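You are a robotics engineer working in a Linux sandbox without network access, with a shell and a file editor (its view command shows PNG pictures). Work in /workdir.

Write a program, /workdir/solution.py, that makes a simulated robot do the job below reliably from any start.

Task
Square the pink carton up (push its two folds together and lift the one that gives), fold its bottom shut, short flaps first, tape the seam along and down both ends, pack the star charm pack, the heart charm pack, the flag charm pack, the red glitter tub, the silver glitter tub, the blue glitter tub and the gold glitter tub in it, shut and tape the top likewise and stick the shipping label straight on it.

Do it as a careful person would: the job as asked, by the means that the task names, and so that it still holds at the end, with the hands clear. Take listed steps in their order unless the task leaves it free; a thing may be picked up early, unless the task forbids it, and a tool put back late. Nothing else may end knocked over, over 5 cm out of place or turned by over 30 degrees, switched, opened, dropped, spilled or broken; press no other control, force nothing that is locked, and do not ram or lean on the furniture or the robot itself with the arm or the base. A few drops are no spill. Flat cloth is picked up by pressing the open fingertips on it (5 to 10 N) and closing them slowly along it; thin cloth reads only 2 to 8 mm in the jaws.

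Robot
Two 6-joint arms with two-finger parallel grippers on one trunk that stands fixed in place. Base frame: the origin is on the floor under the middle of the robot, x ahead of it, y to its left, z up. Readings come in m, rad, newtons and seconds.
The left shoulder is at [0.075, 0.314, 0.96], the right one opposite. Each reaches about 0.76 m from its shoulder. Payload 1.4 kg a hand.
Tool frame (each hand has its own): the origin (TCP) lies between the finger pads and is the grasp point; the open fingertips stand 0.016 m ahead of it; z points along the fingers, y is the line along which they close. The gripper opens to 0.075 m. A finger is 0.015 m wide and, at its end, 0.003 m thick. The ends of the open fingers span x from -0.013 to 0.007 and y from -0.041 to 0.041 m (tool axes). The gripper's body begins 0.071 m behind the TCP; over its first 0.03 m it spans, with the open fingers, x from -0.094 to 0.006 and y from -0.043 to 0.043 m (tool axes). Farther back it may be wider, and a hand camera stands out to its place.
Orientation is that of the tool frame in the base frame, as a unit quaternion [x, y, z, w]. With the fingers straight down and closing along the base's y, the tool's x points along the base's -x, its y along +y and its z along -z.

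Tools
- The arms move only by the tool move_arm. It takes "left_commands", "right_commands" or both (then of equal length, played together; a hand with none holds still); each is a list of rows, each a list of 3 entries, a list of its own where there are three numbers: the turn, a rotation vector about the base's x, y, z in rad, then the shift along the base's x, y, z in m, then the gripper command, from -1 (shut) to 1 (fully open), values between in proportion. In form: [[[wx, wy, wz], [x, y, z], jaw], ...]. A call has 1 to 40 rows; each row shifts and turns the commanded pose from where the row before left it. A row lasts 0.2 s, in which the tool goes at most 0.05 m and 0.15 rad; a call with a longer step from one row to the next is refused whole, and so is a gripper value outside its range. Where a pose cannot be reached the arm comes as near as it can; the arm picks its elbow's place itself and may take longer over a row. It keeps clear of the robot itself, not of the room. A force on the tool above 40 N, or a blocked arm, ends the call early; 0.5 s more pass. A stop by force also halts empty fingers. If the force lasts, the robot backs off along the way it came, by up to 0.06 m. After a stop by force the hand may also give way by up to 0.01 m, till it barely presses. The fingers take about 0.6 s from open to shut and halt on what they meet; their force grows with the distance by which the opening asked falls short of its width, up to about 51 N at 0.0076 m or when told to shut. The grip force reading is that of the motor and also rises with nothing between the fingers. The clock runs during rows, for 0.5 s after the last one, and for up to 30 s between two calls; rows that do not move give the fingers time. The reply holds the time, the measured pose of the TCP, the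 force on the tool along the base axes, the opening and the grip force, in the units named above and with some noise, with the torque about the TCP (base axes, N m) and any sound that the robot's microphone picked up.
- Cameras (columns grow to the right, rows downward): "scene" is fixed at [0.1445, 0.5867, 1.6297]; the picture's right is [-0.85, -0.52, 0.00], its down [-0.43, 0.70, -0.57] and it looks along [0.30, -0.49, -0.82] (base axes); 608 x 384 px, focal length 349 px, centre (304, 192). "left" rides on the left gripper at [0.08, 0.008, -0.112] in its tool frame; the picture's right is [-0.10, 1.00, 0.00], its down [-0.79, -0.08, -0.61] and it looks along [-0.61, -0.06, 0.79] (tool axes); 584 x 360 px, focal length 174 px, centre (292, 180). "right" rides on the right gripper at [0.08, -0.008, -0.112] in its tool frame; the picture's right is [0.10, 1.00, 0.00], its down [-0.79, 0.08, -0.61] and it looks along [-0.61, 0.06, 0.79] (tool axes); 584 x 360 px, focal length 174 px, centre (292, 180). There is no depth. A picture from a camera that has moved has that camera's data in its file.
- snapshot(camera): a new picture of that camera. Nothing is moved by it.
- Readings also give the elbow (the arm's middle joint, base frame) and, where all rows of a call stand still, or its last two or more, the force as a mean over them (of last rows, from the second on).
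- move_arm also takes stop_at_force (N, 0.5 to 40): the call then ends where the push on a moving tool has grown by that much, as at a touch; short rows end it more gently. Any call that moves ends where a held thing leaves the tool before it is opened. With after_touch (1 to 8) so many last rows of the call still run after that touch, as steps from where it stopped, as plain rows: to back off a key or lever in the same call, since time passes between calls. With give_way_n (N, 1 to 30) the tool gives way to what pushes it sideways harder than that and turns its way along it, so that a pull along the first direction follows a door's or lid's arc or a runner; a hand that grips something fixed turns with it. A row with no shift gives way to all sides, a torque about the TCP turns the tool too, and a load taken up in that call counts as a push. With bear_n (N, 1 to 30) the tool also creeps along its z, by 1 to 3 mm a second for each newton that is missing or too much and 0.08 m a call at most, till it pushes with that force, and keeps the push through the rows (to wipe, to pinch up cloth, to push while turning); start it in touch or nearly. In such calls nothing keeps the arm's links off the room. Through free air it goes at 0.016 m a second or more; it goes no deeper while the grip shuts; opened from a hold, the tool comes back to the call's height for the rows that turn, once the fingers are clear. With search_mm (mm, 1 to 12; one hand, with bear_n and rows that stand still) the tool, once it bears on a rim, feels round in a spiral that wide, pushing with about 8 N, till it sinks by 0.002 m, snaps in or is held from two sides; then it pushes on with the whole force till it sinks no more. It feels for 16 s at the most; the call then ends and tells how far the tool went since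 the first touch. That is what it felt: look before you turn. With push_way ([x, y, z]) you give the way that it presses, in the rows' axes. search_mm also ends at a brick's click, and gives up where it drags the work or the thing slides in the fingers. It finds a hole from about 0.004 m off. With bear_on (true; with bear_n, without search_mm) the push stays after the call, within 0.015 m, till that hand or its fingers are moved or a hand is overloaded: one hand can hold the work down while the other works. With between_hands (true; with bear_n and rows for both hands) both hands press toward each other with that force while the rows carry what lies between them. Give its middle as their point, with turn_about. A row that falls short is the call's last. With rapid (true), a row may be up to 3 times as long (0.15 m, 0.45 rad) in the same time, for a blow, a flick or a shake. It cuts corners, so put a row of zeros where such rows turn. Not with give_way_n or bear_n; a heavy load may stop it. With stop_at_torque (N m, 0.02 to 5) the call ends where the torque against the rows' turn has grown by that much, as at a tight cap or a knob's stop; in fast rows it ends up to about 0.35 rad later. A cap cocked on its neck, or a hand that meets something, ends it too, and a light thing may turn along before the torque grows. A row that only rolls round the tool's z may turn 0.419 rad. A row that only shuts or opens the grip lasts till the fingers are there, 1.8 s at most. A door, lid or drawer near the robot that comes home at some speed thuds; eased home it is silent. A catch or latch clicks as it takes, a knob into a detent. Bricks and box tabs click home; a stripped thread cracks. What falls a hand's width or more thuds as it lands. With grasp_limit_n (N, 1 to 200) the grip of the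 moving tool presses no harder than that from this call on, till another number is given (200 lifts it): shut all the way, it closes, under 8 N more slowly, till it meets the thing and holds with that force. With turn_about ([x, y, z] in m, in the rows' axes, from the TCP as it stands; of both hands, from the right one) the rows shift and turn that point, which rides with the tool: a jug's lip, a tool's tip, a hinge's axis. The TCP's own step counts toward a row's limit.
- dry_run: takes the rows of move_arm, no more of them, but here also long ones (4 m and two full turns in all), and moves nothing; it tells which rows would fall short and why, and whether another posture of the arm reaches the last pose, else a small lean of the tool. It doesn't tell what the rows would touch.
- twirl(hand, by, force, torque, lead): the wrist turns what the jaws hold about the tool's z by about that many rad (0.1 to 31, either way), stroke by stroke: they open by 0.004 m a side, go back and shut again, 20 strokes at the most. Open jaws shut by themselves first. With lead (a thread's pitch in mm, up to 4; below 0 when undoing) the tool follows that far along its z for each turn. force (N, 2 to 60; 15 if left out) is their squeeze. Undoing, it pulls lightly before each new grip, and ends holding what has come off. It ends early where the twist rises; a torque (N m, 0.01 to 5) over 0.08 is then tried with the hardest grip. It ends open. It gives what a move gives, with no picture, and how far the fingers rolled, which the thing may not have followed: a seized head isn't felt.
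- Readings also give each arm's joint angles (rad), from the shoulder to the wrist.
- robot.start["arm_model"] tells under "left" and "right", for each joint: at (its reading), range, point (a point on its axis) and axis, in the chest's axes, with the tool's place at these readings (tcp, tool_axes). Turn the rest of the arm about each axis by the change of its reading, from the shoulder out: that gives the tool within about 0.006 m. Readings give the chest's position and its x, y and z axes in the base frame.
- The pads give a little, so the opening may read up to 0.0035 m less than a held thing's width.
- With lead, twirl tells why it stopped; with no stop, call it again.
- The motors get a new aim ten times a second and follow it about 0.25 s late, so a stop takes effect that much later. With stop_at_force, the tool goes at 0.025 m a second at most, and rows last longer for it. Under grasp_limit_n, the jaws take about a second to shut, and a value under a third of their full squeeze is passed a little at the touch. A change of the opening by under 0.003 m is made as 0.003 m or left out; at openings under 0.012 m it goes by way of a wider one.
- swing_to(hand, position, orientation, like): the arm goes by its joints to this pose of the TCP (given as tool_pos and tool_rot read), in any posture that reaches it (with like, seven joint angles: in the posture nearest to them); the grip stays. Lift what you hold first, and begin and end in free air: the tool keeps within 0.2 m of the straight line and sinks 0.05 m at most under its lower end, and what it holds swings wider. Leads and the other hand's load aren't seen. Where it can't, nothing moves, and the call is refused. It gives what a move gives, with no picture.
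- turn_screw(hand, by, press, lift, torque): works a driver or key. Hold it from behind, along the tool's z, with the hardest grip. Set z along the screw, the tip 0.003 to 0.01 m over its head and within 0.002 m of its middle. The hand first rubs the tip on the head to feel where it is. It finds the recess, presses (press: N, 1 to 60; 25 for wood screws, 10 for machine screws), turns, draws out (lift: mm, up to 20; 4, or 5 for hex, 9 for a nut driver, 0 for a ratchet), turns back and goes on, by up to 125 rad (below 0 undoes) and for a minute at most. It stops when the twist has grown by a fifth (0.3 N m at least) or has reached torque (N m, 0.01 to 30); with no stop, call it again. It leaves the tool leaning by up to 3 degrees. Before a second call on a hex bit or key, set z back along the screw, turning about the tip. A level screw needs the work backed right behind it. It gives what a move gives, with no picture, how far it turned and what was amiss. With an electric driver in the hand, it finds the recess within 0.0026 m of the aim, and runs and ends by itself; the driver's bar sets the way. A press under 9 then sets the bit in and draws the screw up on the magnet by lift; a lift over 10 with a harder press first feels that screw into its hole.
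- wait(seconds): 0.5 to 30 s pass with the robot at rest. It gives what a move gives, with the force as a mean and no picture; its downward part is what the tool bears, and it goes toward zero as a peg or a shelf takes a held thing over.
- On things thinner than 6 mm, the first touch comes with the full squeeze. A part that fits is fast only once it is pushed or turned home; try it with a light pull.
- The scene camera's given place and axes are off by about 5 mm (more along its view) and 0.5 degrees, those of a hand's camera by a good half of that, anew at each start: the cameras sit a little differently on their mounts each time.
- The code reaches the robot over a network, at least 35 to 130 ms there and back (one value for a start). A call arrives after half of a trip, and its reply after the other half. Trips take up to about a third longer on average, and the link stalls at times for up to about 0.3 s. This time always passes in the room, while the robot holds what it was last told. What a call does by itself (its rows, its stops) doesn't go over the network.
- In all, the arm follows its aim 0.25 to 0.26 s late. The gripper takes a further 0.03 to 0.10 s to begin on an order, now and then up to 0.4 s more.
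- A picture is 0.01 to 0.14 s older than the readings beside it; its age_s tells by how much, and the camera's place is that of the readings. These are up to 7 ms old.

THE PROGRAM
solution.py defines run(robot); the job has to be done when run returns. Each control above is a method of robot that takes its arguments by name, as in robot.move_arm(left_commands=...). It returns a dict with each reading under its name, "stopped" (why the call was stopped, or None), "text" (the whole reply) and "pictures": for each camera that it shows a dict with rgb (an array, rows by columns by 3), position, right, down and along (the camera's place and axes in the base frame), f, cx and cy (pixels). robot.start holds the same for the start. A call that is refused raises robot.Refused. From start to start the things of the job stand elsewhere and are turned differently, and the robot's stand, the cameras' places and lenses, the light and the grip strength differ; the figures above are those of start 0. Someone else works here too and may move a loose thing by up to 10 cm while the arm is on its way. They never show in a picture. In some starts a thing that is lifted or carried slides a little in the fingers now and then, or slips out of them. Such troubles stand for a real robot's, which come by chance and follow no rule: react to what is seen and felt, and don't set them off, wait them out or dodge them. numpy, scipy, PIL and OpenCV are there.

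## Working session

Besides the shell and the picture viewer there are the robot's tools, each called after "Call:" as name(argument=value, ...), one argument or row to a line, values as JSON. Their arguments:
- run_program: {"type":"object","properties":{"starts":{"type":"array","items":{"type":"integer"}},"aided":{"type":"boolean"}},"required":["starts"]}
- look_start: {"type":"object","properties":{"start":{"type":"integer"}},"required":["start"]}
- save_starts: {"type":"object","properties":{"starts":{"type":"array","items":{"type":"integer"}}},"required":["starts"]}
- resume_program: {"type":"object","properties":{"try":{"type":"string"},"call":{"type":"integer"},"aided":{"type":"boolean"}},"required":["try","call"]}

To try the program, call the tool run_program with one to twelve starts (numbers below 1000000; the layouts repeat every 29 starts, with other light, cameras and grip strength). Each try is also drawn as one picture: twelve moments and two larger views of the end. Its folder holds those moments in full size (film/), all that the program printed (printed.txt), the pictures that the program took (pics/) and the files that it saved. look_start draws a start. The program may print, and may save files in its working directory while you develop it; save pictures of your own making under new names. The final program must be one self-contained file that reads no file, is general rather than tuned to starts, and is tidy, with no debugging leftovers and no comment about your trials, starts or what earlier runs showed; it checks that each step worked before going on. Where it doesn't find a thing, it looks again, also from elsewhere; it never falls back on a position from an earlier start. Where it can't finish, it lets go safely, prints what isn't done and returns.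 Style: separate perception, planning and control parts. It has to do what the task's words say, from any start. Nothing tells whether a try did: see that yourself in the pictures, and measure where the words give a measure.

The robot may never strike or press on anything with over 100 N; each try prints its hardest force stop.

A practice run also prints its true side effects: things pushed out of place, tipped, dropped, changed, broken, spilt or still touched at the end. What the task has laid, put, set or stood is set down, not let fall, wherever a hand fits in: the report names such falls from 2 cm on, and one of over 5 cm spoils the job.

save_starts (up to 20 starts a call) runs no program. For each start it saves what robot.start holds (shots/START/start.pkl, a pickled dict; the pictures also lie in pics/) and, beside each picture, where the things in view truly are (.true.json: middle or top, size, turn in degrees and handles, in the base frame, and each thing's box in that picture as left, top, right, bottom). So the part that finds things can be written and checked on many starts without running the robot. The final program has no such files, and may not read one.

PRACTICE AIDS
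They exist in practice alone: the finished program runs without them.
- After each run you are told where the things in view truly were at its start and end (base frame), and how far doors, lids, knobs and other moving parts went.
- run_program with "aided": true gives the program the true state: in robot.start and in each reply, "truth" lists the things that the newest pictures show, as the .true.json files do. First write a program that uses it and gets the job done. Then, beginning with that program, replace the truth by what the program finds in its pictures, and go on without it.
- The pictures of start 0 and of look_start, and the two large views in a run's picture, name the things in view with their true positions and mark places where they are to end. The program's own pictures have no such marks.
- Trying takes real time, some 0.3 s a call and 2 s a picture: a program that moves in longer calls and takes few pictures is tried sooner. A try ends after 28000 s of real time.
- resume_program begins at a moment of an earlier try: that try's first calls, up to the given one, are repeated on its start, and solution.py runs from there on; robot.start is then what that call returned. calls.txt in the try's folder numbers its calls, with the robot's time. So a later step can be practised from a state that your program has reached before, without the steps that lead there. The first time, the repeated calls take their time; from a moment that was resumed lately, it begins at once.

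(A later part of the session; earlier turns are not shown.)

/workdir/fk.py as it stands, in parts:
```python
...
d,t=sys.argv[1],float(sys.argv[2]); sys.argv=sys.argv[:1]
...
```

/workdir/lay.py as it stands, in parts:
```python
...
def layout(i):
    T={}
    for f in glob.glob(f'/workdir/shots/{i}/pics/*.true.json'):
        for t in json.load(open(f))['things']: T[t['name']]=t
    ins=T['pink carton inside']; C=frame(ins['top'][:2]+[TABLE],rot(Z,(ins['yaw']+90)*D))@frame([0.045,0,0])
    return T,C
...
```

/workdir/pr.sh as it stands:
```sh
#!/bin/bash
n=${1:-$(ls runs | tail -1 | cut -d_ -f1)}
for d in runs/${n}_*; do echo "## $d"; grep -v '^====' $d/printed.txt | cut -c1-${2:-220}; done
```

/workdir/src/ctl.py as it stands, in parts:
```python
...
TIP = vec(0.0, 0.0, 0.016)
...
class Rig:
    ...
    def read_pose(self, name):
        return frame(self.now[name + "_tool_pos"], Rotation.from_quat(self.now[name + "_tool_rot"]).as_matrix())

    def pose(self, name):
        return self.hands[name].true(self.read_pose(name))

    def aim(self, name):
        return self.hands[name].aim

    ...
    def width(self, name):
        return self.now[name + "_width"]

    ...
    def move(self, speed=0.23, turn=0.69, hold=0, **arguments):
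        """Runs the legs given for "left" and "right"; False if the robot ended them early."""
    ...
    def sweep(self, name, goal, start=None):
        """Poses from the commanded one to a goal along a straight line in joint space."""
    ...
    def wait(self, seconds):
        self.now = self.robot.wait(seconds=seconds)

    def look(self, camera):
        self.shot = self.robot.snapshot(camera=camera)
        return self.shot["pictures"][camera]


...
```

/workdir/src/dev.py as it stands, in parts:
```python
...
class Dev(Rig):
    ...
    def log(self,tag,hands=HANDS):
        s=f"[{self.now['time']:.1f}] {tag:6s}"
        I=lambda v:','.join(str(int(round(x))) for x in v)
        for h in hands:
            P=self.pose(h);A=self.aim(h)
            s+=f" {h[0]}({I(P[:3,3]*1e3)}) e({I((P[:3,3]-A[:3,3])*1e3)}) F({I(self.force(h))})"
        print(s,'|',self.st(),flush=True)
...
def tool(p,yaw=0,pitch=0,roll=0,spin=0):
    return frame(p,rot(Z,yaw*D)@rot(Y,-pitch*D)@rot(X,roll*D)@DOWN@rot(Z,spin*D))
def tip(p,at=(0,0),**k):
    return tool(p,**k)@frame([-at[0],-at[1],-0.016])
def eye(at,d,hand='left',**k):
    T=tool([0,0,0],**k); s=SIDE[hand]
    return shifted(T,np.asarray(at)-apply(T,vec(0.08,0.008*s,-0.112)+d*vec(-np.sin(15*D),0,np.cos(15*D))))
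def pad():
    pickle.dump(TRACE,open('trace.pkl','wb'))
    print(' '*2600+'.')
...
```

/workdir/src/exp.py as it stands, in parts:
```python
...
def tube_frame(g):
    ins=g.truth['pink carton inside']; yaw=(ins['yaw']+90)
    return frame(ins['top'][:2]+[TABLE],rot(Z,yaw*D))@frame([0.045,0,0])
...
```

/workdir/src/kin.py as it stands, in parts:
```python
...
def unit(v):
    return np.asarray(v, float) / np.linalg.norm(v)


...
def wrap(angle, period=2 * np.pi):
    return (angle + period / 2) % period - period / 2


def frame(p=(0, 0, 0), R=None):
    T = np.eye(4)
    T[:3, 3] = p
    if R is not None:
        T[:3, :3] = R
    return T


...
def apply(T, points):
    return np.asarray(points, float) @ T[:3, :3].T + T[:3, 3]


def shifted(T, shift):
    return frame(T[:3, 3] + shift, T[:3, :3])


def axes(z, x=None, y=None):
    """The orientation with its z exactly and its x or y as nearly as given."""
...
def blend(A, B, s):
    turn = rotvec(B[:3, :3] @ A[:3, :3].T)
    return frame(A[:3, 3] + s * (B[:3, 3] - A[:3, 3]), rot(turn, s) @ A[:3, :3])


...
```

Call:
resume_program(
  try="015_start6",
  call=19,
  aided=true,
)

```text
start 6: the program ran to its end; ended at 50 s after 19 calls; force stops 0; side effects: none; picture: runs/017_start6/film.png
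truly, at the start (base frame, m): pink carton middle [0.425, -0.185, 0.742], turned -90.0 degrees; star charm pack middle [0.478, 0.131, 0.753], turned -69.0 degrees; pink carton inside top [0.38, -0.185, 0.818], turned -90.0 degrees; heart charm pack middle [0.355, 0.06, 0.753], turned -59.0 degrees; flag charm pack middle [0.457, -0.022, 0.753], turned -179.0 degrees; red glitter tub middle [0.265, -0.044, 0.758], turned -135.0 degrees; silver glitter tub middle [0.473, 0.048, 0.758], turned -3.0 degrees; blue glitter tub middle [0.278, 0.086, 0.758], turned 88.0 degrees; gold glitter tub middle [0.552, 0.169, 0.758], turned 70.0 degrees; shipping label middle [0.573, 0.07, 0.815], turned -90.0 degrees; pink carton left bottom flap middle [0.34, -0.15, 0.748], turned to 0.0 degrees (shut 90.0, open 0.0); pink carton front bottom flap middle [0.336, -0.185, 0.742], turned to 0.0 degrees (shut 90.0, open 0.0); pink carton left wall middle [0.425, -0.15, 0.748], turned to 2.0 degrees (shut 90.0, open 0.0); pink carton back bottom flap middle [0.336, -0.335, 0.751], turned to 0.0 degrees (shut 90.0, open 0.0); pink carton left top flap middle [0.51, -0.15, 0.748], turned to 0.0 degrees (shut 90.0, open 0.0); pink carton back wall middle [0.425, -0.335, 0.751], turned to 178.0 degrees (shut 90.0, open 0.0)
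truly, at the end (base frame, m): pink carton middle [0.448, -0.073, 0.866], turned -178.0 degrees; star charm pack middle [0.478, 0.131, 0.753], turned -69.0 degrees; pink carton inside top [0.451, -0.149, 0.911], turned -178.0 degrees; heart charm pack middle [0.355, 0.06, 0.753], turned -59.0 degrees; flag charm pack middle [0.457, -0.022, 0.753], turned -179.0 degrees; red glitter tub middle [0.265, -0.044, 0.758], turned -135.0 degrees; silver glitter tub middle [0.473, 0.048, 0.758], turned -3.0 degrees; gold glitter tub middle [0.552, 0.169, 0.758], turned 70.0 degrees; shipping label middle [0.573, 0.07, 0.815], turned -90.0 degrees; pink carton back bottom flap middle [0.423, -0.233, 0.954], turned to -13.1 degrees (shut 90.0, open 0.0); pink carton right bottom flap middle [0.324, -0.152, 0.951], turned to -0.0 degrees (shut 90.0, open 0.0); pink carton back wall middle [0.423, -0.224, 0.866], turned to 101.9 degrees (shut 90.0, open 0.0); pink carton left bottom flap middle [0.546, -0.144, 0.951], turned to 1.2 degrees (shut 90.0, open 0.0); pink carton front bottom flap middle [0.448, -0.073, 0.955], turned to 1.0 degrees (shut 90.0, open 0.0); pink carton right wall middle [0.324, -0.152, 0.866], turned to 78.1 degrees (shut 90.0, open 0.0); pink carton left wall middle [0.547, -0.145, 0.866], turned to 78.1 degrees (shut 90.0, open 0.0)
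truly, parts that move: pink carton left bottom flap turns from 90 (shut) to 0 (open) degrees: 0 at the start, 0 to 1.3 on the way, 1.2 at the end; pink carton front bottom flap turns from 90 (shut) to 0 (open) degrees: 0 at the start, 0 to 1.2 on the way, 1 at the end; pink carton left wall turns from 90 (shut) to 0 (open) degrees: 2 at the start, 2 to 93.5 on the way, 78.1 at the end; pink carton back bottom flap turns from 90 (shut) to 0 (open) degrees: 0 at the start, -42.3 to 0.3 on the way, -13.1 at the end; pink carton left top flap turns from 90 (shut) to 0 (open) degrees: 0 at the start, 0 to 0 on the way, 0 at the end; pink carton back wall turns from 90 (shut) to 0 (open) degrees: 178 at the start, 86.5 to 178 on the way, 101.9 at the end; pink carton right wall turns from 90 (shut) to 0 (open) degrees: 93.5 at the start, 74.5 to 93.5 on the way, 78.1 at the end; pink carton right bottom flap turns from 90 (shut) to 0 (open) degrees: -0 at the start, -0 to -0 on the way, -0 at the end
                                                                                                                                                                                                                                                                                                                                                                                                                                                                                                                                                                                                                                                                                                                                                                                                                                                                                                                                                                                                                                                                                                                                                                                                                                                                                                                                                                                                                                             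                                                                                                                                                                                                                                                                                                                                                                                                                                                                                                                                                                                                                                                                                                                                                                                                                                                                                                                                                                                                                                                                                                                                                     .
```

```bash
cd /workdir; ./pr.sh 017 260 | grep -v '^ *\.*$'
```

```text
## runs/017_start6
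resumed True
[27.3] rest   l(319,114,1008) e(7,0,-1) F(-1,-1,-3) r(367,-323,974) e(-2,1,-4) F(0,1,0) | C[0.425, -0.196, 0.742] y-93 t0 bw=96 fbf=1 rw=84
[31.9] pre    l(315,115,1007) e(3,1,-2) F(0,0,-2) r(280,-214,939) e(-3,3,-5) F(2,0,2) | C[0.425, -0.196, 0.742] y-93 t0 bw=96 fbf=1 lbf=1 rw=84
[33.2] in     l(315,115,1007) e(3,1,-1) F(1,0,-2) r(315,-205,894) e(-6,-2,-6) F(0,0,1) | C[0.427, -0.196, 0.742] y-93 t0 bw=96 fbf=1 lbf=1 rw=84
[36.3] grip   l(315,115,1007) e(3,0,-1) F(0,-1,-1) r(356,-202,941) e(14,4,10) F(-2,-2,3) | C[0.454, -0.176, 0.743] y-96 t1 bbf=-42 bw=106 lbf=1 rw=74
0.0029
[38.0] up     l(315,115,1008) e(3,0,-1) F(1,-1,-1) r(344,-205,1028) e(2,1,-4) F(1,1,-4) | C[0.353, -0.173, 0.817] y-94 t32 bbf=-18 bw=105 fbf=1 lbf=1 rw=75
[39.5] up     l(315,115,1008) e(4,0,-1) F(0,-1,-1) r(341,-206,1025) e(-1,-1,-6) F(0,0,-4) | C[0.346, -0.177, 0.814] y-94 t33 bbf=-18 bw=105 fbf=1 lbf=1 lw=75 rw=75
[43.8] turned l(315,114,1008) e(4,0,-1) F(0,0,0) r(421,-223,1019) e(1,-2,-5) F(-5,-1,-4) | C[0.451, -0.068, 0.886] y-178 t83 bbf=-20 bw=103 fbf=1 lbf=1 lw=77 rw=77
[45.4] turned l(315,114,1008) e(4,0,-1) F(1,-1,-1) r(420,-222,1019) e(0,-2,-5) F(-5,0,-4) | C[0.451, -0.066, 0.887] y-179 t83 bbf=-20 bw=103 fbf=1 lbf=1 lw=77 rw=77
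[48.1] set    l(315,115,1008) e(4,0,-1) F(0,0,-1) r(420,-227,982) e(0,10,3) F(-3,1,8) | C[0.448, -0.073, 0.866] y-178 t90 bbf=-3 bw=102 fbf=1 lbf=1 lw=78 rw=78
[49.9] let go l(315,114,1008) e(4,0,-1) F(1,-1,-1) r(422,-233,1012) e(2,4,-7) F(-4,-1,-2) | C[0.448, -0.073, 0.866] y-178 t90 bbf=-13 bw=102 fbf=1 lbf=1 lw=78 rw=78
   T  {'centre': [0.448, -0.073, 0.866], 'yaw': -178.0, 'tilt': 90}
   T  inside {'top': [0.451, -0.149, 0.911], 'yaw': -178.0}
   T  back bottom flap {'centre': [0.423, -0.233, 0.954], 'now': -13.1}
   T  right bottom flap {'centre': [0.324, -0.152, 0.951], 'now': -0.0}
   T  back wall {'centre': [0.423, -0.224, 0.866], 'now': 101.9}
   T  left bottom flap {'centre': [0.546, -0.144, 0.951], 'now': 1.2}
   T  front bottom flap {'centre': [0.448, -0.073, 0.955], 'now': 1.0}
   T  right wall {'centre': [0.324, -0.152, 0.866], 'now': 78.1}
   T  left wall {'centre': [0.547, -0.145, 0.866], 'now': 78.1}
   T  back top flap {'centre': [0.423, -0.224, 0.778], 'now': -0.5}
```

```bash
cd /workdir; cat runs/017_start6/calls.txt | tail -8; cat >> src/exp.py <<'E'
def flap(p,n,a,s=0,t=0,out=0):
    """point on a flap with hinge middle p and outward normal n; returns point, along-flap, outer normal"""
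    u=np.cos(a*D)*Z-np.sin(a*D)*n; w=np.cos(a*D)*n+np.sin(a*D)*Z
    return p+s*u+out*w+t*np.cross(Z,n),u,w
def walls(g):
    c={k:np.array(g.truth[f'pink carton {k} wall' if k!='front' else 'pink carton']['centre']) for k in ('front','back','left','right')}
    ex=unit((c['left']-c['right'])*[1,1,0]); ey=unit((c['front']-c['back'])*[1,1,0])
    return dict(far=(c['left']+0.047*Z,np.cross(ey,Z)),near=(c['right']+0.047*Z,-np.cross(ey,Z)),left=(c['front']+0.051*Z,np.cross(Z,ex)),right=(c['back']+0.051*Z,-np.cross(Z,ex)))
def hold_flap(g,hand,p,n,a=-25,al=25,t=0):
    def P(a0,s,out=0):
        q,u,w=flap(p,n,a,s,t); e=np.cross(Z,n); e=e*np.sign(e[0])
        z=-u*np.cos(al*D)+e*np.sin(al*D)
        return frame(flap(p,n,a0,s,t,out)[0],axes(z,y=w*SIDE[hand]))
    g.move(**{hand:g.sweep(hand,shifted(P(0,0.12),0.02*n))+[0.6]}); g.move(**{hand:[P(0,0.055)]},speed=0.1)
    g.move(**{hand:[(P(a,0.055),-0.5),-1]},speed=0.05,hold=3); g.log('held'); print(g.width(hand))
E
cat > solution.py <<'E'
import sys; sys.path.insert(0,'/workdir/src')
from exp import *
def run(robot):
    g=Dev(robot); g.look('scene'); W=walls(g); print(W)
    hold_flap(g,'left',*W['left'])
    g.move(right=[0.0,shifted(g.aim('right'),0.05*Z)],hold=2); g.look('scene'); g.log('let go')
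    p,n=W['near']
    def P(a,s=0.055,out=0.002,pitch=22): return tip(flap(p,n,a,s,0,out)[0],at=(-0.006,0),pitch=pitch)
    g.move(right=[(shifted(P(0,0.11,0.03),0*Z),-1),P(0,0.055,0.015)]); g.look('right'); g.log('ready')
    def fold(a0,a1,hold):
        g.move(right=[P(a) for a in np.linspace(a0,a1,5)],speed=0.08)
        if hold: g.wait(hold)
        g.look('right'); g.log(f'at{a1}')
        g.move(right=[P(a,out=0.004) for a in np.linspace(a1,15,4)],speed=0.12); g.look('right'); g.log('back')
    fold(0,90,0); g.wait(4); g.look('right'); g.log('later')
    fold(25,90,0); fold(25,90,10); fold(25,115,0); fold(25,135,0)
    pad()
E
timeout 60 python3 fk.py 017_start6 48.1
```

```text
31 43.8 s move_arm
32 45.4 s wait
33 45.5 s snapshot
34 45.5 s snapshot
35 48.1 s move_arm
36 48.2 s snapshot
37 49.9 s move_arm
38 50.0 s snapshot
resumed True time 91 0 warnings
```

Call:
resume_program(
  try="017_start6",
  call=35,
  aided=true,
)

```text
start 6: the program ran to its end; ended at 94 s after 31 calls; force stops 0; side effects: parcel front bottom is still touched; picture: runs/018_start6/film.png
truly, at the start (base frame, m): pink carton middle [0.425, -0.185, 0.742], turned -90.0 degrees; star charm pack middle [0.478, 0.131, 0.753], turned -69.0 degrees; pink carton inside top [0.38, -0.185, 0.818], turned -90.0 degrees; heart charm pack middle [0.355, 0.06, 0.753], turned -59.0 degrees; flag charm pack middle [0.457, -0.022, 0.753], turned -179.0 degrees; red glitter tub middle [0.265, -0.044, 0.758], turned -135.0 degrees; silver glitter tub middle [0.473, 0.048, 0.758], turned -3.0 degrees; blue glitter tub middle [0.278, 0.086, 0.758], turned 88.0 degrees; gold glitter tub middle [0.552, 0.169, 0.758], turned 70.0 degrees; shipping label middle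 [0.573, 0.07, 0.815], turned -90.0 degrees; pink carton left bottom flap middle [0.34, -0.15, 0.748], turned to 0.0 degrees (shut 90.0, open 0.0); pink carton front bottom flap middle [0.336, -0.185, 0.742], turned to 0.0 degrees (shut 90.0, open 0.0); pink carton left wall middle [0.425, -0.15, 0.748], turned to 2.0 degrees (shut 90.0, open 0.0); pink carton back bottom flap middle [0.336, -0.335, 0.751], turned to 0.0 degrees (shut 90.0, open 0.0); pink carton left top flap middle [0.51, -0.15, 0.748], turned to 0.0 degrees (shut 90.0, open 0.0); pink carton back wall middle [0.425, -0.335, 0.751], turned to 178.0 degrees (shut 90.0, open 0.0)
truly, at the end (base frame, m): pink carton middle [0.453, -0.076, 0.865], turned -178.0 degrees; star charm pack middle [0.478, 0.131, 0.753], turned -69.0 degrees; pink carton inside top [0.455, -0.144, 0.923], turned -178.0 degrees; heart charm pack middle [0.355, 0.06, 0.753], turned -59.0 degrees; flag charm pack middle [0.457, -0.022, 0.753], turned -179.0 degrees; red glitter tub middle [0.265, -0.044, 0.758], turned -135.0 degrees; silver glitter tub middle [0.473, 0.048, 0.758], turned -3.0 degrees; blue glitter tub middle [0.278, 0.086, 0.758], turned 88.0 degrees; gold glitter tub middle [0.552, 0.169, 0.758], turned 70.0 degrees; shipping label middle [0.573, 0.07, 0.815], turned -90.0 degrees; pink carton front bottom flap middle [0.451, -0.052, 0.95], turned to -13.2 degrees (shut 90.0, open 0.0); pink carton right bottom flap middle [0.348, -0.141, 0.961], turned to 15.8 degrees (shut 90.0, open 0.0); pink carton right wall middle [0.339, -0.156, 0.878], turned to 86.2 degrees (shut 90.0, open 0.0); pink carton back bottom flap middle [0.447, -0.219, 0.981], turned to -10.9 degrees (shut 90.0, open 0.0); pink carton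 left bottom flap middle [0.56, -0.133, 0.963], turned to 1.2 degrees (shut 90.0, open 0.0); pink carton back wall middle [0.448, -0.228, 0.893], turned to 93.8 degrees (shut 90.0, open 0.0)
truly, parts that move: pink carton left bottom flap turns from 90 (shut) to 0 (open) degrees: 0 at the start, 0 to 1.3 on the way, 1.2 at the end; pink carton front bottom flap turns from 90 (shut) to 0 (open) degrees: 0 at the start, -24.5 to 1.2 on the way, -13.2 at the end; pink carton left wall turns from 90 (shut) to 0 (open) degrees: 2 at the start, 2 to 93.5 on the way, 78.4 at the end; pink carton back bottom flap turns from 90 (shut) to 0 (open) degrees: 0 at the start, -42.3 to 0.3 on the way, -10.9 at the end; pink carton left top flap turns from 90 (shut) to 0 (open) degrees: 0 at the start, 0 to 0 on the way, 0 at the end; pink carton back wall turns from 90 (shut) to 0 (open) degrees: 178 at the start, 65.8 to 178 on the way, 93.8 at the end; pink carton right wall turns from 90 (shut) to 0 (open) degrees: 93.5 at the start, 74.5 to 114.5 on the way, 86.2 at the end; pink carton right bottom flap turns from 90 (shut) to 0 (open) degrees: -0 at the start, -0 to 36.8 on the way, 15.8 at the end
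                                                                                                                                                                                                                                                                                                                                                                                                                                                                                                                                                                                                                                                                                                                                                                                                                                                                                                                                                                                                                                                                                                                                                                                                                                                                                                                                                                                                                                                                                                                                                                                                                                                                                                                                                                                                                                                                                                                                                                                                                                                                                                                                                                                                                                                                                                                                                                                                                                                                                                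                                                                                                  .
```

```bash
cd /workdir; ./pr.sh 018 260 | grep -v '^ *\.*$'
```

```text
## runs/018_start6
resumed True
{'far': (array([ 0.547, -0.145,  0.913]), array([ 0.9867, -0.1623,  0.    ])), 'near': (array([ 0.324, -0.153,  0.913]), array([-0.9867,  0.1623, -0.    ])), 'left': (array([ 0.448, -0.073,  0.917]), array([-0.0359,  0.9994,  0.    ])), 'right': (array([ 0.423
[55.5] held   l(448,-54,968) e(1,-4,1) F(3,-4,4) r(420,-229,982) e(0,7,3) F(2,1,12) | C[0.448, -0.077, 0.866] y-178 t90 bbf=-2 bw=102 fbf=-24 lbf=1 rw=78
0.0027
[57.3] let go l(448,-52,968) e(1,-2,1) F(3,-3,4) r(421,-232,1024) e(1,4,-5) F(-4,-1,-2) | C[0.449, -0.076, 0.866] y-178 t88 bbf=-11 bw=102 fbf=-23 lbf=1 lw=78
[59.2] ready  l(448,-51,968) e(1,-2,1) F(2,-2,4) r(291,-152,978) e(-7,-2,-3) F(0,0,1) | C[0.449, -0.076, 0.866] y-178 t88 bbf=-11 fbf=-22 lbf=1 lw=78 rw=78
[61.6] at90   l(448,-51,968) e(1,-1,1) F(4,-2,3) r(357,-163,928) e(-10,-1,1) F(-4,1,15) | C[0.449, -0.074, 0.866] y-178 t90 bbf=-11 bw=71 fbf=-24 rbf=26 rw=109
[63.1] back   l(448,-49,967) e(1,0,0) F(2,-2,1) r(326,-148,975) e(4,6,-4) F(3,1,2) | C[0.452, -0.08, 0.866] y-178 t79 bbf=-11 bw=89 fbf=-13 lbf=1 rbf=10 rw=91
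[67.7] later  l(448,-49,966) e(1,1,0) F(1,-1,0) r(324,-150,976) e(1,4,-4) F(1,1,0) | C[0.451, -0.08, 0.866] y-178 t79 bbf=-11 bw=90 fbf=-13 lbf=1 rbf=10 rw=90
[69.4] at90   l(448,-49,966) e(1,1,-1) F(1,-1,0) r(364,-160,926) e(-3,2,-1) F(-2,1,8) | C[0.452, -0.074, 0.864] y-178 t84 bbf=-11 bw=68 fbf=-17 rbf=25 rw=112
[70.8] back   l(448,-49,966) e(1,1,-1) F(1,0,1) r(324,-148,975) e(2,7,-5) F(2,2,2) | C[0.452, -0.077, 0.865] y-178 t81 bbf=-11 bw=92 fbf=-15 lbf=1 rbf=10 rw=88
[83.1] at90   l(449,-49,966) e(1,1,-1) F(1,-1,0) r(364,-159,928) e(-3,3,0) F(-3,-1,6) | C[0.452, -0.075, 0.865] y-178 t83 bbf=-11 bw=67 fbf=-17 rbf=25 rw=113
[84.6] back   l(448,-49,966) e(1,1,-1) F(1,0,1) r(325,-148,974) e(3,6,-6) F(4,2,2) | C[0.452, -0.077, 0.865] y-178 t81 bbf=-11 bw=92 fbf=-15 lbf=1 rbf=11 rw=88
[87.1] at115  l(449,-48,966) e(1,2,-1) F(1,-1,1) r(361,-158,907) e(-2,3,3) F(-4,-2,12) | C[0.452, -0.072, 0.864] y-178 t85 bw=66 fbf=-19 lbf=1 rbf=31 rtf=-2 rw=114
[89.2] back   l(449,-49,966) e(2,1,0) F(0,1,1) r(325,-149,977) e(2,5,-3) F(3,1,1) | C[0.452, -0.077, 0.865] y-178 t81 bbf=-11 bw=94 fbf=-15 lbf=1 rbf=13 rw=86
[91.6] at135  l(449,-49,967) e(2,1,0) F(1,1,0) r(350,-157,890) e(-2,2,2) F(-2,-1,6) | C[0.452, -0.074, 0.865] y-178 t84 fbf=-18 ftf=5 lbf=1 rbf=37 rtf=-1 rw=114
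[93.9] back   l(449,-48,966) e(2,2,-1) F(1,0,0) r(323,-152,975) e(0,3,-5) F(4,3,1) | C[0.453, -0.076, 0.865] y-178 t79 bbf=-11 bw=94 fbf=-13 lbf=1 rbf=16 rw=86
```

```bash
cd /workdir
cat lay.py | head -30; python3 - <<'E'
import sys; sys.path.insert(0,'/workdir/src'); sys.path.insert(0,'/workdir')
from lay import layout
import numpy as np
R=[]
for i in range(29):
    L=layout(i)[0]; c=L['pink carton']; g=L.get('blue tape gun'); f=L.get('shipping label')
    it=np.array([v['centre'][:2] for k,v in L.items() if 'pack' in k or 'tub' in k])
    R.append((c['centre'][0],f"{i:2d} C {c['centre'][0]:.2f} {c['centre'][1]:.2f} {c['yaw']+90:4.0f} | gun "+(f"{g['centre'][0]:.2f} {g['centre'][1]:.2f} {g['yaw']:4.0f}" if g else '      -       ')+f" | lab {f['centre'][0]:.2f} {f['centre'][1]:5.2f} {f['yaw']+90:4.0f} | items x {it[:,0].min():.2f}..{it[:,0].max():.2f} y {it[:,1].min():5.2f}..{it[:,1].max():.2f} n{len(it)}"))
for r in sorted(R): print(r[1])
E
```

```text
import sys,json,glob; sys.path.insert(0,'/workdir/src')
from dev import *
def layout(i):
    T={}
    for f in glob.glob(f'/workdir/shots/{i}/pics/*.true.json'):
        for t in json.load(open(f))['things']: T[t['name']]=t
    ins=T['pink carton inside']; C=frame(ins['top'][:2]+[TABLE],rot(Z,(ins['yaw']+90)*D))@frame([0.045,0,0])
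    return T,C
if __name__=='__main__':
  for i in range(29):
    T,C=layout(i)
    it=sorted([tuple(np.round(apply(inv(C),t['centre'])[:2]*1e3).astype(int)-[0,110]) for k,t in T.items() if 'tub' in k or 'pack' in k],key=lambda p:p[1])
    al=np.array([t['centre'] for k,t in T.items() if 'tub' in k or 'pack' in k])
    print(i,np.round(C[:2,3],3),T['pink carton inside']['yaw']+90,'near',[(int(a),int(b)) for a,b in it[:3]],'items x',al[:,0].min(),al[:,0].max(),'y',al[:,1].min(),al[:,1].max(),'reach %.2f'%np.hypot(al[:,0]-.06,al[:,1]-.3).max())Traceback (most recent call last):
  File "<stdin>", line 6, in <module>
KeyError: 'pink carton'
```

```bash
cd /workdir; python3 - <<'E'
import sys; sys.path.insert(0,'/workdir/src'); sys.path.insert(0,'/workdir')
from lay import *
R=[]
for i in range(29):
    L,C=layout(i); g=L.get('blue tape gun'); f=L.get('shipping label')
    it=np.array([v['centre'][:2] for k,v in L.items() if 'pack' in k or 'tub' in k])
    R.append((C[0,3],f"{i:2d} C {C[0,3]:.2f} {C[1,3]:.2f} {L['pink carton inside']['yaw']+90:3.0f} gun "+(f"{g['centre'][0]:.2f} {g['centre'][1]:.2f} {g['yaw']:3.0f}" if g else '-')+(f" lab {f['centre'][0]:.2f} {f['centre'][1]:.2f} {f['yaw']+90:.0f}" if f else '')+f" it x {it[:,0].min():.2f} {it[:,0].max():.2f} y {it[:,1].min():.2f} {it[:,1].max():.2f}"))
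for r in sorted(R): print(r[1])
E
```

```text
 7 C 0.34 -0.26  15 gun - lab 0.57 0.07 0 it x 0.32 0.52 y -0.16 0.21
28 C 0.40 -0.20  17 gun - lab 0.63 0.15 3 it x 0.34 0.55 y -0.01 0.17
18 C 0.40 -0.11   3 gun - lab 0.64 0.14 -17 it x 0.34 0.60 y 0.06 0.27
26 C 0.42 -0.24  -5 gun - lab 0.64 0.05 -5 it x 0.34 0.54 y -0.07 0.18
 2 C 0.42 -0.18   0 gun - lab 0.57 0.07 0 it x 0.28 0.53 y -0.04 0.17
 6 C 0.42 -0.18   0 gun - lab 0.57 0.07 0 it x 0.27 0.55 y -0.04 0.17
25 C 0.43 -0.28  -7 gun - lab 0.61 -0.03 2 it x 0.28 0.55 y -0.10 0.15
 3 C 0.44 -0.14  -1 gun - lab 0.55 0.11 2 it x 0.31 0.47 y 0.02 0.26
12 C 0.44 -0.23   3 gun - lab 0.62 0.07 0 it x 0.31 0.54 y -0.03 0.23
15 C 0.44 -0.24   2 gun - lab 0.69 0.06 -14 it x 0.39 0.60 y -0.07 0.12
17 C 0.45 -0.15  13 gun - lab 0.64 0.08 -5 it x 0.32 0.56 y 0.04 0.28
 4 C 0.46 -0.23 -19 gun - lab 0.59 0.01 -7 it x 0.27 0.50 y -0.16 0.13
11 C 0.48 -0.19   4 gun - lab 0.63 0.01 24 it x 0.35 0.61 y -0.01 0.19
 8 C 0.48 -0.24   7 gun - lab 0.74 0.07 -2 it x 0.45 0.67 y -0.09 0.21
21 C 0.49 -0.22   6 gun - lab 0.72 0.04 -11 it x 0.44 0.65 y -0.05 0.20
 9 C 0.49 -0.13   3 gun - lab 0.65 0.13 -3 it x 0.37 0.57 y 0.02 0.23
22 C 0.50 -0.15   0 gun - lab 0.67 0.19 -6 it x 0.35 0.58 y 0.00 0.23
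24 C 0.50 -0.23  -2 gun - lab 0.72 0.02 0 it x 0.47 0.69 y -0.10 0.20
 5 C 0.50 -0.21  11 gun - lab 0.68 0.14 -12 it x 0.36 0.59 y -0.08 0.22
27 C 0.51 -0.17   0 gun - lab 0.74 0.03 10 it x 0.45 0.68 y -0.01 0.24
 0 C 0.51 -0.09  -5 gun - lab 0.62 0.14 20 it x 0.39 0.63 y 0.08 0.29
19 C 0.52 -0.22   7 gun - lab 0.69 0.06 -11 it x 0.36 0.60 y -0.12 0.13
 1 C 0.53 -0.23   0 gun - lab 0.67 0.02 0 it x 0.38 0.62 y -0.07 0.15
10 C 0.53 -0.14   0 gun - lab 0.67 0.12 0 it x 0.39 0.66 y 0.04 0.22
23 C 0.53 -0.27   4 gun - lab 0.68 -0.00 -4 it x 0.40 0.71 y -0.04 0.18
13 C 0.53 -0.14   0 gun - lab 0.73 0.12 20 it x 0.45 0.64 y 0.03 0.32
20 C 0.54 -0.27   3 gun - lab 0.69 -0.02 -6 it x 0.40 0.72 y -0.08 0.20
14 C 0.55 -0.27 -13 gun - lab 0.69 0.02 -2 it x 0.41 0.61 y -0.10 0.13
16 C 0.55 -0.21  -9 gun - lab 0.68 0.07 -5 it x 0.37 0.61 y -0.11 0.20
```

```bash
cd /workdir; cat >> src/exp.py <<'E'
def stand_up2(g,place,phi=-90,be=50):
    C=tube_frame(g); top=g.truth['pink carton back wall']['centre']; y=apply(inv(C),top)[1]
    H=C@frame([-0.052,y,0.155]); HT=frame([-0.055,0,0],axes(X,y=-Z))
    R=(H@frame(R=rot(Y,be*D))@HT)[:3,:3]; z=R[:,2]; n=-R[:,1]
    edge=apply(H,[-0.075,0,0]); T0=frame(edge+0.018*z+0.02*n,R)
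    g.move(right=g.sweep('right',shifted(T0,-0.06*z))+[1]); g.move(right=[T0],speed=0.1); g.log('in')
    T1=frame(edge+0.02*z+0.05*Z+0.012*X,R)
    g.move(right=[(blend(T0,T1,0.5),0.0),(T1,-1)],speed=0.04,hold=3); g.look('scene'); g.log('grip'); print(g.width('right'))
    B=frame([*place,TABLE],rot(Z,phi*D))
    E=lambda t,dy,dz: B@frame([0,-0.0765+dy,0.181+dz],rot(Z,-90*D)@rot(Y,t*D))@HT
    U=shifted(T1,0.1*Z); F=E(107,0.03,0.055)
    M=tool((U[:3,3]+F[:3,3])/2+[-0.03,0,0.04],pitch=30,roll=-10)
    g.move(right=[U],speed=0.12); g.move(right=[M]); g.look('scene'); g.log('mid'); g.move(right=[F]); g.look('scene'); g.log('turned')
    g.move(right=[E(105,0.0,0.008),E(90,0,0.007)],speed=0.04,hold=1); g.log('set')
    g.move(right=[0.2,shifted(E(90,0,0.007),0.05*Z)],hold=1); g.look('scene'); g.log('let go')
def press(p,n,a,s,t,R,out=0.0):
    q,u,w=flap(p,n,a,s,t,0.004+out)
    low=min(w@R@vec(x,y,0) for x in (-0.008,0.007) for y in (-0.003,0.003))
    return frame(q-low*w,R)@frame([0,0,-0.016])
def leaning(n,lean,side):
    e=np.cross(Z,n); e=e*np.sign(e[0])
    return axes(-Z-n*np.tan(lean*D)+e*np.tan(side*D),x=n)
def fold_pair(g,WL,WR,top,s=0.052,side=(15,10),t=(0.02,0.0)):
    P={}
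    for h,(p,n),sd,tt in zip(HANDS,(WL,WR),side,t):
        R=leaning(n,30,sd); tt*=np.sign(np.cross(Z,n)[0])
        P[h]=lambda a,s=s,out=0,p=p,n=n,R=R,tt=tt: press(p,n,a,s,tt,R,out)
    g.move(**{h:[-1]+g.sweep(h,P[h](0,0.13,0.035)) for h in HANDS}); g.move(**{h:P[h](0,s,0.02) for h in HANDS},speed=0.15); g.look('right'); g.look('left'); g.log('ready')
    a0=0
    for a1 in (45,90,top):
        if a1>a0: g.move(**{h:[P[h](a) for a in np.linspace(a0,a1,4)] for h in HANDS},speed=0.06); g.look('scene'); g.log(f'at{a1}')
        a0=a1
    return P
E
cat > solution.py <<'E'
import sys; sys.path.insert(0,'/workdir/src')
from exp import *
def run(robot):
    g=Dev(robot); h=g.hands['left']; h.sent=g.read_pose('left'); h.aim=g.pose('left')
    g.move(right=shifted(g.aim('right'),[-0.02,-0.03,0.06]),left=[shifted(g.aim('left'),[0,0.03,0.06]),eye([0.42,-0.16,0.85],0.5,yaw=-70,pitch=55)]); g.look('left'); g.log('rest')
    stand_up2(g,(0.41,-0.215)); g.look('left'); g.look('right')
    if 'fake' in os.getcwd(): W=dict(near=(vec(.41,-.1,.913),Y),far=(vec(.41,-.325,.913),-Y))
    else: W=walls(g)
    P=fold_pair(g,W['near'],W['far'],135)
    g.move(**{h:[P[h](100),P[h](60,0.07,0.01),P[h](30,0.12,0.02)] for h in HANDS},speed=0.12); g.look('left'); g.look('right'); g.look('scene'); g.log('rest')
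    pad()
E
timeout 60 python3 fk.py 015_start6 24.1
```

```text
resumed True time 63 2 warnings
   UNREACHABLE right [ 0.321 -0.259  1.044] [-0.01  0.11  1.47  1.54  1.44  0.49] -0.0 [54.5] ready  l(430,-8
   UNREACHABLE left [ 0.426 -0.15   1.014] [ 0.9   1.02  0.24  1.25  1.45 -0.73] -0.14 [63.1] rest   l(433,-1
```

```bash
cd /workdir; sed -i 's/side=(15,10),t=(0.02,0.0)/side=(25,15),t=(0.02,0.01)/; s/P\[h\](0,0.13,0.035)/P[h](0,0.11,0.035)/' src/exp.py; sed -i 's/P\[h\](60,0.07,0.01),P\[h\](30,0.12,0.02)/P[h](60,0.06,0.01),P[h](10,0.08,0.02)/' solution.py; timeout 60 python3 fk.py 015_start6 24.1
```

```text
resumed True time 63 0 warnings
```

Call:
resume_program(
  try="015_start6",
  call=19,
  aided=true,
)

```text
start 6: the program ran to its end; ended at 65 s after 30 calls; force stops 0; side effects: none; picture: runs/019_start6/film.png
truly, at the start (base frame, m): pink carton middle [0.425, -0.185, 0.742], turned -90.0 degrees; star charm pack middle [0.478, 0.131, 0.753], turned -69.0 degrees; pink carton inside top [0.38, -0.185, 0.818], turned -90.0 degrees; heart charm pack middle [0.355, 0.06, 0.753], turned -59.0 degrees; flag charm pack middle [0.457, -0.022, 0.753], turned -179.0 degrees; red glitter tub middle [0.265, -0.044, 0.758], turned -135.0 degrees; silver glitter tub middle [0.473, 0.048, 0.758], turned -3.0 degrees; blue glitter tub middle [0.278, 0.086, 0.758], turned 88.0 degrees; gold glitter tub middle [0.552, 0.169, 0.758], turned 70.0 degrees; shipping label middle [0.573, 0.07, 0.815], turned -90.0 degrees; pink carton left bottom flap middle [0.34, -0.15, 0.748], turned to 0.0 degrees (shut 90.0, open 0.0); pink carton front bottom flap middle [0.336, -0.185, 0.742], turned to 0.0 degrees (shut 90.0, open 0.0);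 pink carton left wall middle [0.425, -0.15, 0.748], turned to 2.0 degrees (shut 90.0, open 0.0); pink carton back bottom flap middle [0.336, -0.335, 0.751], turned to 0.0 degrees (shut 90.0, open 0.0); pink carton left top flap middle [0.51, -0.15, 0.748], turned to 0.0 degrees (shut 90.0, open 0.0); pink carton back wall middle [0.425, -0.335, 0.751], turned to 178.0 degrees (shut 90.0, open 0.0)
truly, at the end (base frame, m): pink carton middle [0.563, -0.293, 0.866], turned 100.0 degrees; star charm pack middle [0.478, 0.131, 0.753], turned -69.0 degrees; pink carton inside top [0.487, -0.306, 0.911], turned 100.0 degrees; heart charm pack middle [0.355, 0.06, 0.753], turned -59.0 degrees; flag charm pack middle [0.457, -0.022, 0.753], turned -179.0 degrees; red glitter tub middle [0.265, -0.044, 0.758], turned -135.0 degrees; silver glitter tub middle [0.473, 0.048, 0.758], turned -3.0 degrees; blue glitter tub middle [0.278, 0.086, 0.758], turned 88.0 degrees; gold glitter tub middle [0.552, 0.169, 0.758], turned 70.0 degrees; shipping label middle [0.573, 0.07, 0.815], turned -90.0 degrees; pink carton left bottom flap middle [0.507, -0.383, 0.951], turned to 0.7 degrees (shut 90.0, open 0.0); pink carton right bottom flap middle [0.467, -0.172, 0.95], turned to 13.2 degrees (shut 90.0, open 0.0); pink carton back bottom flap middle [0.401, -0.256, 0.952], turned to -20.7 degrees (shut 90.0, open 0.0); pink carton left wall middle [0.507, -0.384, 0.866], turned to 64.6 degrees (shut 90.0, open 0.0); pink carton front bottom flap middle [0.563, -0.293, 0.955], turned to -1.1 degrees (shut 90.0, open 0.0); pink carton right wall middle [0.47, -0.163, 0.866], turned to 64.6 degrees (shut 90.0, open 0.0)
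truly, parts that move: pink carton left bottom flap turns from 90 (shut) to 0 (open) degrees: 0 at the start, 0 to 10.3 on the way, 0.7 at the end; pink carton front bottom flap turns from 90 (shut) to 0 (open) degrees: 0 at the start, -4.4 to 1.1 on the way, -1.1 at the end; pink carton left wall turns from 90 (shut) to 0 (open) degrees: 2 at the start, 2 to 93.5 on the way, 64.6 at the end; pink carton back bottom flap turns from 90 (shut) to 0 (open) degrees: 0 at the start, -44.4 to 0 on the way, -20.7 at the end; pink carton left top flap turns from 90 (shut) to 0 (open) degrees: 0 at the start, 0 to 0 on the way, 0 at the end; pink carton back wall turns from 90 (shut) to 0 (open) degrees: 178 at the start, 86.5 to 178 on the way, 127.5 at the end; pink carton right wall turns from 90 (shut) to 0 (open) degrees: 93.5 at the start, 28 to 93.5 on the way, 64.6 at the end; pink carton right bottom flap turns from 90 (shut) to 0 (open) degrees: -0 at the start, -0 to 30.1 on the way, 13.2 at the end
                                                                                                                                                                                                                                                                                                                                                                                                                                                                                                                                                                                                                                                                                                                                                                                                                                                                                                                                                                                                                                                                                                                                                                                                                                                                                                                                                                                                                                      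                                                                                                                                                                                                                                                                                                                                                                                                                                                                                                                                                                                                                                                                                                                                                                                                                                                                                                                                                                                                                                                                                                                                                            .
```

```bash
cd /workdir; ./pr.sh 019 260 | grep -v '^ *\.*$'; cd runs/019_start6; ls pics/*.png | tr '\n' ' '
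```

```text
## runs/019_start6
resumed True
[27.3] rest   l(307,150,1022) e(9,0,0) F(-1,-1,-3) r(367,-323,974) e(-2,1,-4) F(0,1,0) | C[0.425, -0.196, 0.742] y-93 t0 bw=96 rw=84
[33.1] in     l(302,150,1021) e(3,1,-1) F(0,-1,-2) r(319,-209,891) e(-5,-2,-3) F(0,2,1) | C[0.425, -0.196, 0.742] y-93 t0 bw=96 fbf=1 lbf=1 rw=84
[35.5] grip   l(302,150,1021) e(3,1,-1) F(0,-1,-1) r(332,-203,936) e(9,3,7) F(1,-1,0) | C[0.43, -0.172, 0.742] y-96 t1 bbf=-43 bw=108 lbf=1 rw=72
0.0029
[40.2] mid    l(302,150,1021) e(3,1,-1) F(0,-1,-1) r(304,-211,1063) e(-1,0,-6) F(-1,-1,-3) | C[0.406, -0.112, 0.915] y-178 t66 bbf=-17 bw=96 fbf=1 lbf=1 rw=84
[43.3] turned l(302,150,1021) e(3,1,-1) F(1,-2,0) r(341,-215,1022) e(-6,0,-7) F(4,1,0) | C[0.508, -0.234, 0.897] y92 t86 bbf=-20 bw=96 fbf=1 lbf=1 rw=84
[46.0] set    l(302,150,1022) e(3,1,-1) F(1,-1,-1) r(340,-214,981) e(7,1,-2) F(-3,1,-2) | C[0.498, -0.241, 0.866] y90 t90 bbf=-4 bw=97 fbf=1 lbf=1 rw=83
[47.6] let go l(302,150,1022) e(3,1,-1) F(0,-1,0) r(335,-214,1030) e(2,1,-3) F(-4,-1,-2) | C[0.497, -0.241, 0.866] y90 t90 bbf=-14 bw=97 fbf=1 lbf=1 rw=83
[55.6] ready  l(434,-80,976) e(-5,4,-2) F(3,-2,1) r(417,-380,973) e(-6,3,-5) F(4,-2,1) | C[0.497, -0.241, 0.866] y90 t90 bbf=-14 bw=97 fbf=1 lbf=1 lw=83 rw=83
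[58.0] at45   l(435,-142,972) e(4,4,4) F(-4,9,0) r(430,-324,965) e(0,-3,-4) F(4,-4,3) | C[0.515, -0.251, 0.866] y108 t90 bbf=-14 bw=128 fbf=-4 lbf=10 lw=52 rbf=20 rw=52
[60.1] at90   l(434,-163,944) e(6,3,10) F(2,2,8) r(432,-302,933) e(-1,-1,-1) F(0,-5,7) | C[0.51, -0.262, 0.866] y119 t90 bbf=-28 fbf=-2 lbf=5 lw=31 rbf=29 rw=31
[62.1] at135  l(451,-170,932) e(21,-11,34) F(-1,9,20) r(443,-303,906) e(12,5,9) F(-2,-1,16) | C[0.524, -0.262, 0.868] y119 t95 bbf=-44 fbf=-1 lbf=2 lw=28 rbf=30 rw=28
[64.4] rest   l(439,-99,1010) e(2,0,0) F(5,-5,2) r(427,-368,1008) e(2,0,-3) F(-5,3,-2) | C[0.563, -0.293, 0.866] y100 t90 bbf=-21 fbf=-1 lw=65 rbf=13 rw=65
pics/028_left.png pics/033_scene.png pics/036_scene.png pics/038_scene.png pics/041_scene.png pics/042_left.png pics/043_right.png pics/047_right.png pics/048_left.png pics/050_scene.png pics/052_scene.png pics/054_scene.png pics/056_left.png pics/057_right.png pics/058_scene.png 
```

```bash
cd /workdir; cat mont.py | head -20; cd runs/019_start6/pics; python3 - <<'E'
from PIL import Image
fs=['041_scene','050_scene','052_scene','054_scene']
W=Image.new('RGB',(1280,320+395))
for i,f in enumerate(fs): W.paste(Image.open(f+'.png').crop((230,90,390,250)).resize((320,320),Image.LANCZOS),(320*i,0))
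for i,f in enumerate(['048_left','047_right']): W.paste(Image.open(f+'.png').resize((640,395),Image.LANCZOS),(640*i,320))
W.save('/workdir/v/a.png')
E
```

```text
import sys
from PIL import Image, ImageDraw
def mont(paths,out,cols,crop=None,s=1,labels=None):
    ims=[]
    for i,p in enumerate(paths):
        im=Image.open(p).convert('RGB')
        if crop: im=im.crop(crop)
        im=im.resize((int(im.width*s),int(im.height*s)),Image.LANCZOS)
        ImageDraw.Draw(im).text((3,3),labels[i] if labels else p[-28:],fill=(255,255,0),stroke_width=1,stroke_fill=(0,0,0))
        ims.append(im)
    w=max(i.width for i in ims);h=max(i.height for i in ims)
    rows=(len(ims)+cols-1)//cols
    M=Image.new('RGB',(w*cols,h*rows))
    for i,im in enumerate(ims): M.paste(im,((i%cols)*w,(i//cols)*h))
    M.save(out)
if __name__=='__main__':
    mont(sys.argv[4:],sys.argv[1],int(sys.argv[2]),None,float(sys.argv[3]))
```

View /workdir/v/a.png

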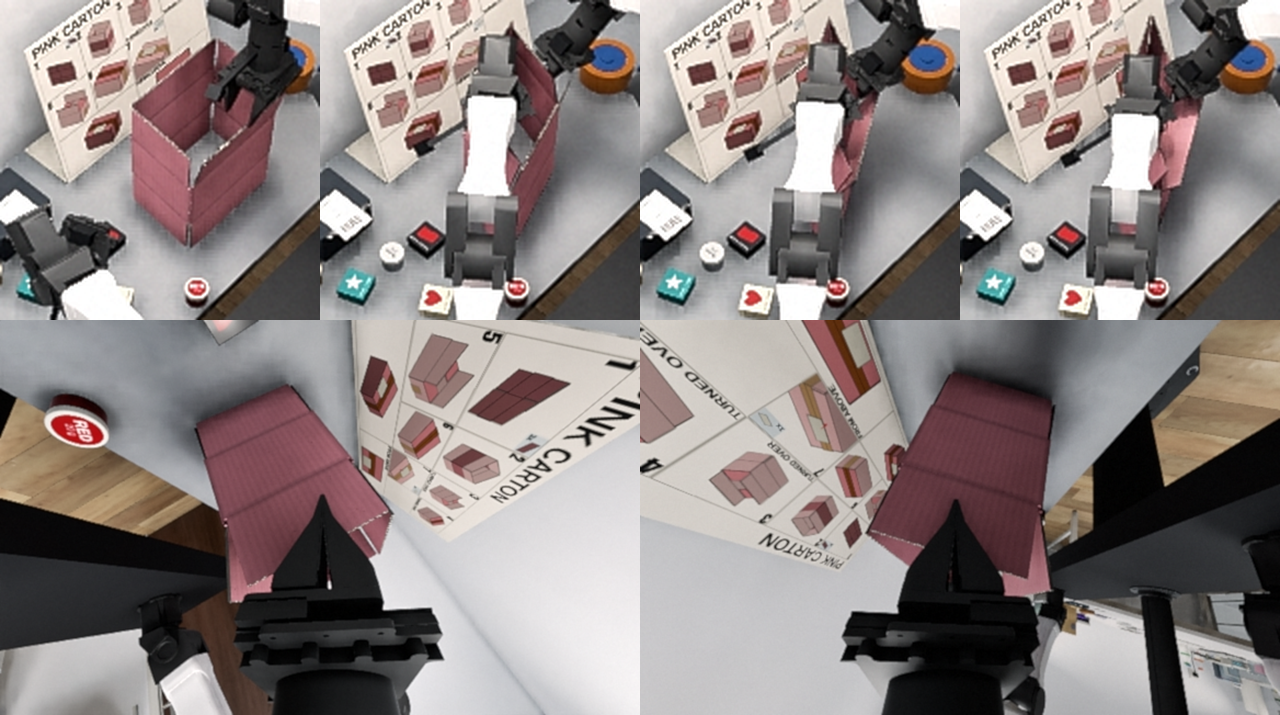

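```bash
cd /workdir
cat > src/exp2.py <<'E'
from dev import *
LONG,SHORT=0.2237,0.1517
class Box:
    def __init__(s,c,yaw,shear=0,rim=0.917): s.c,s.yaw,s.shear,s.rim=np.array(c[:2],float),yaw,shear,rim
    def but(s,**k): return Box(**{**dict(c=s.c,yaw=s.yaw,shear=s.shear,rim=s.rim),**k})
    def frame(s): return frame([*s.c,s.rim],rot(Z,s.yaw*D))
    def flap(s,side,a=0):
        ex=rot(Z,s.yaw*D)@X; ey=rot(Z,(s.yaw+s.shear)*D)@Y; c=vec(*s.c,s.rim)
        p,n={'left':(c+ey*SHORT/2,np.cross(Z,ex)),'right':(c-ey*SHORT/2,-np.cross(Z,ex)),'far':(c+ex*LONG/2-0.004*Z,np.cross(ey,Z)),'near':(c-ex*LONG/2-0.004*Z,-np.cross(ey,Z))}[side]
        return frame(p,axes(Z,y=n)@rot(X,a*D))
def true_box(g):
    T=g.truth; f=T['pink carton']; yaw=wrap(f['yaw'],180)
    a=[T[k]['now'] for k in ('pink carton right wall','pink carton left wall') if k in T]
    seen={t['name']:t for t in g.now.get('truth') or []}
    a=[t['now'] for k,t in seen.items() if k.endswith(('right wall','left wall'))]+[180-t['now'] for k,t in seen.items() if k.endswith('back wall')] or a
    sh=a[0]-90; ey=rot(Z,(yaw+sh)*D)@Y
    return Box(np.array(f['centre'])-ey*SHORT/2,yaw,sh,f['centre'][2]+0.051)
def grip_pose(F,hand,s=0.055,t=0,al=25):
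    e=F[:3,0]*np.sign(F[0,0]); z=-F[:3,2]*np.cos(al*D)+e*np.sin(al*D)
    return frame(F[:3,3]+s*F[:3,2]+t*e,axes(z,y=F[:3,1]*SIDE[hand]))
CORNERS=np.array([[x,y,0.016] for x in (-0.008,0.007) for y in (-0.003,0.003)]+[[0.007,0,-0.05],[-0.05,0,-0.029]])
def press(F,R,s,t,out=0.0):
    """closed fingertip on the outer face of a flap"""
    w=F[:3,1]; low=min(w@R@(c-TIP) for c in CORNERS[:4])
    return frame(F[:3,3]+s*F[:3,2]+t*F[:3,0]*np.sign(F[1,0])+(0.002+out-low)*w,R)@frame(-TIP)
def stroke(g,b,side,a0,a1,t,pitch,roll,s=0.058,F=4):
    R=tool([0,0,0],yaw=b.yaw,pitch=pitch,roll=roll)[:3,:3]
    P=lambda a,s=s,out=0: press(b.flap(side,a),R,s,t,out)
    A=P(a0,s,0.025)
    g.move(right=[(frame([*g.aim('right')[:2,3],max(g.aim('right')[2,3],b.rim+0.1)],g.aim('right')[:3,:3]),-1),frame([*A[:2,3],b.rim+0.1],R),A],speed=0.2)
    an=np.linspace(a0,a1,7); f=lambda a: -b.flap(side,a)[:3,1]*F*np.clip((a-a0+10)/40,0,1)
    L=g.aim('left')
    for seg in (an[:4],an[4:]):
        g.move(right=[(P(a),f(a)) for a in seg],left=[(L,-f(a)*[1,1,0]) for a in seg],speed=0.06); g.look('scene'); g.log(f'{side}{seg[-1]:.0f}')
    g.move(right=[P(a,s,0.004) for a in np.linspace(a1,max(a1-70,20),3)]+[P(max(a1-70,20),s+0.01,0.02)],left=[L],speed=0.12); g.look('right'); g.log('back')
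E
cat > solution.py <<'E'
import sys; sys.path.insert(0,'/workdir/src')
from exp2 import *
def run(robot):
    g=Dev(robot); g.look('scene'); b=true_box(g); print(vars(b))
    if 'fake' in os.getcwd(): b=Box([0.435,-0.148],2,-12)
    HT={'right':inv(b.flap('right',-3))@g.aim('right')}
    G=grip_pose(b.flap('left',-20),'left'); G0=frame(grip_pose(b.flap('left',0),'left')[:3,3],G[:3,:3])
    g.move(left=g.sweep('left',shifted(G0,-0.06*G[:3,2]))+[0.6]); g.move(left=G0,speed=0.1); g.move(left=[(G,-0.5),-1],speed=0.05,hold=3); g.log('held')
    HT['left']=inv(b.flap('left',-20))@G
    def both(*states): g.move(**{h:[x.flap(h,a)@HT[h] for x,a in states] for h in HANDS},speed=0.1)
    b=Box([0.42,-0.165],0,-12)
    both((b.but(rim=0.921),-20),(b.but(rim=0.921),-55),(b.but(rim=0.921),-25)); g.look('scene'); g.log('flared')
    both((b.but(rim=0.921,shear=8),-25),(b.but(rim=0.921,shear=28),-25)); g.look('scene'); g.log('shear')
    b=b.but(shear=0); both((b.but(rim=0.921),-25),(b,-22))
    g.move(right=[0.2,shifted(g.aim('right'),-0.05*g.aim('right')[:3,2])]); g.look('scene'); g.look('right'); g.log('let go')
    if 'fake' not in os.getcwd(): b=true_box(g); print(vars(b))
    b=b.but(shear=0,c=(b.flap('left')[:3,3]-rot(Z,b.yaw*D)@Y*SHORT/2)[:2])
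    stroke(g,b,'near',0,85,0.052,25,10); stroke(g,b,'near',35,138,0.0,25,0)
    stroke(g,b,'far',0,85,0.052,22,10); stroke(g,b,'far',35,138,0.0,22,0)
    g.look('scene'); g.log('end'); pad()
E
timeout 60 python3 fk.py 017_start6 48.1
```

```text
resumed True time 93 3 warnings
   UNREACHABLE right [ 0.565 -0.112  1.023] [0.33 0.99 0.24 1.46 1.57 0.3 ] -0.29 [81.5] far42  l(430,-6
   UNREACHABLE right [ 0.556 -0.112  0.99 ] [0.34 1.03 0.24 1.42 1.57 0.31] -0.1 [81.5] far42  l(430,-6
   UNREACHABLE right [ 0.536 -0.112  1.022] [0.35 0.96 0.24 1.48 1.58 0.32] -0.1 [88.9] far86  l(421,-6
```

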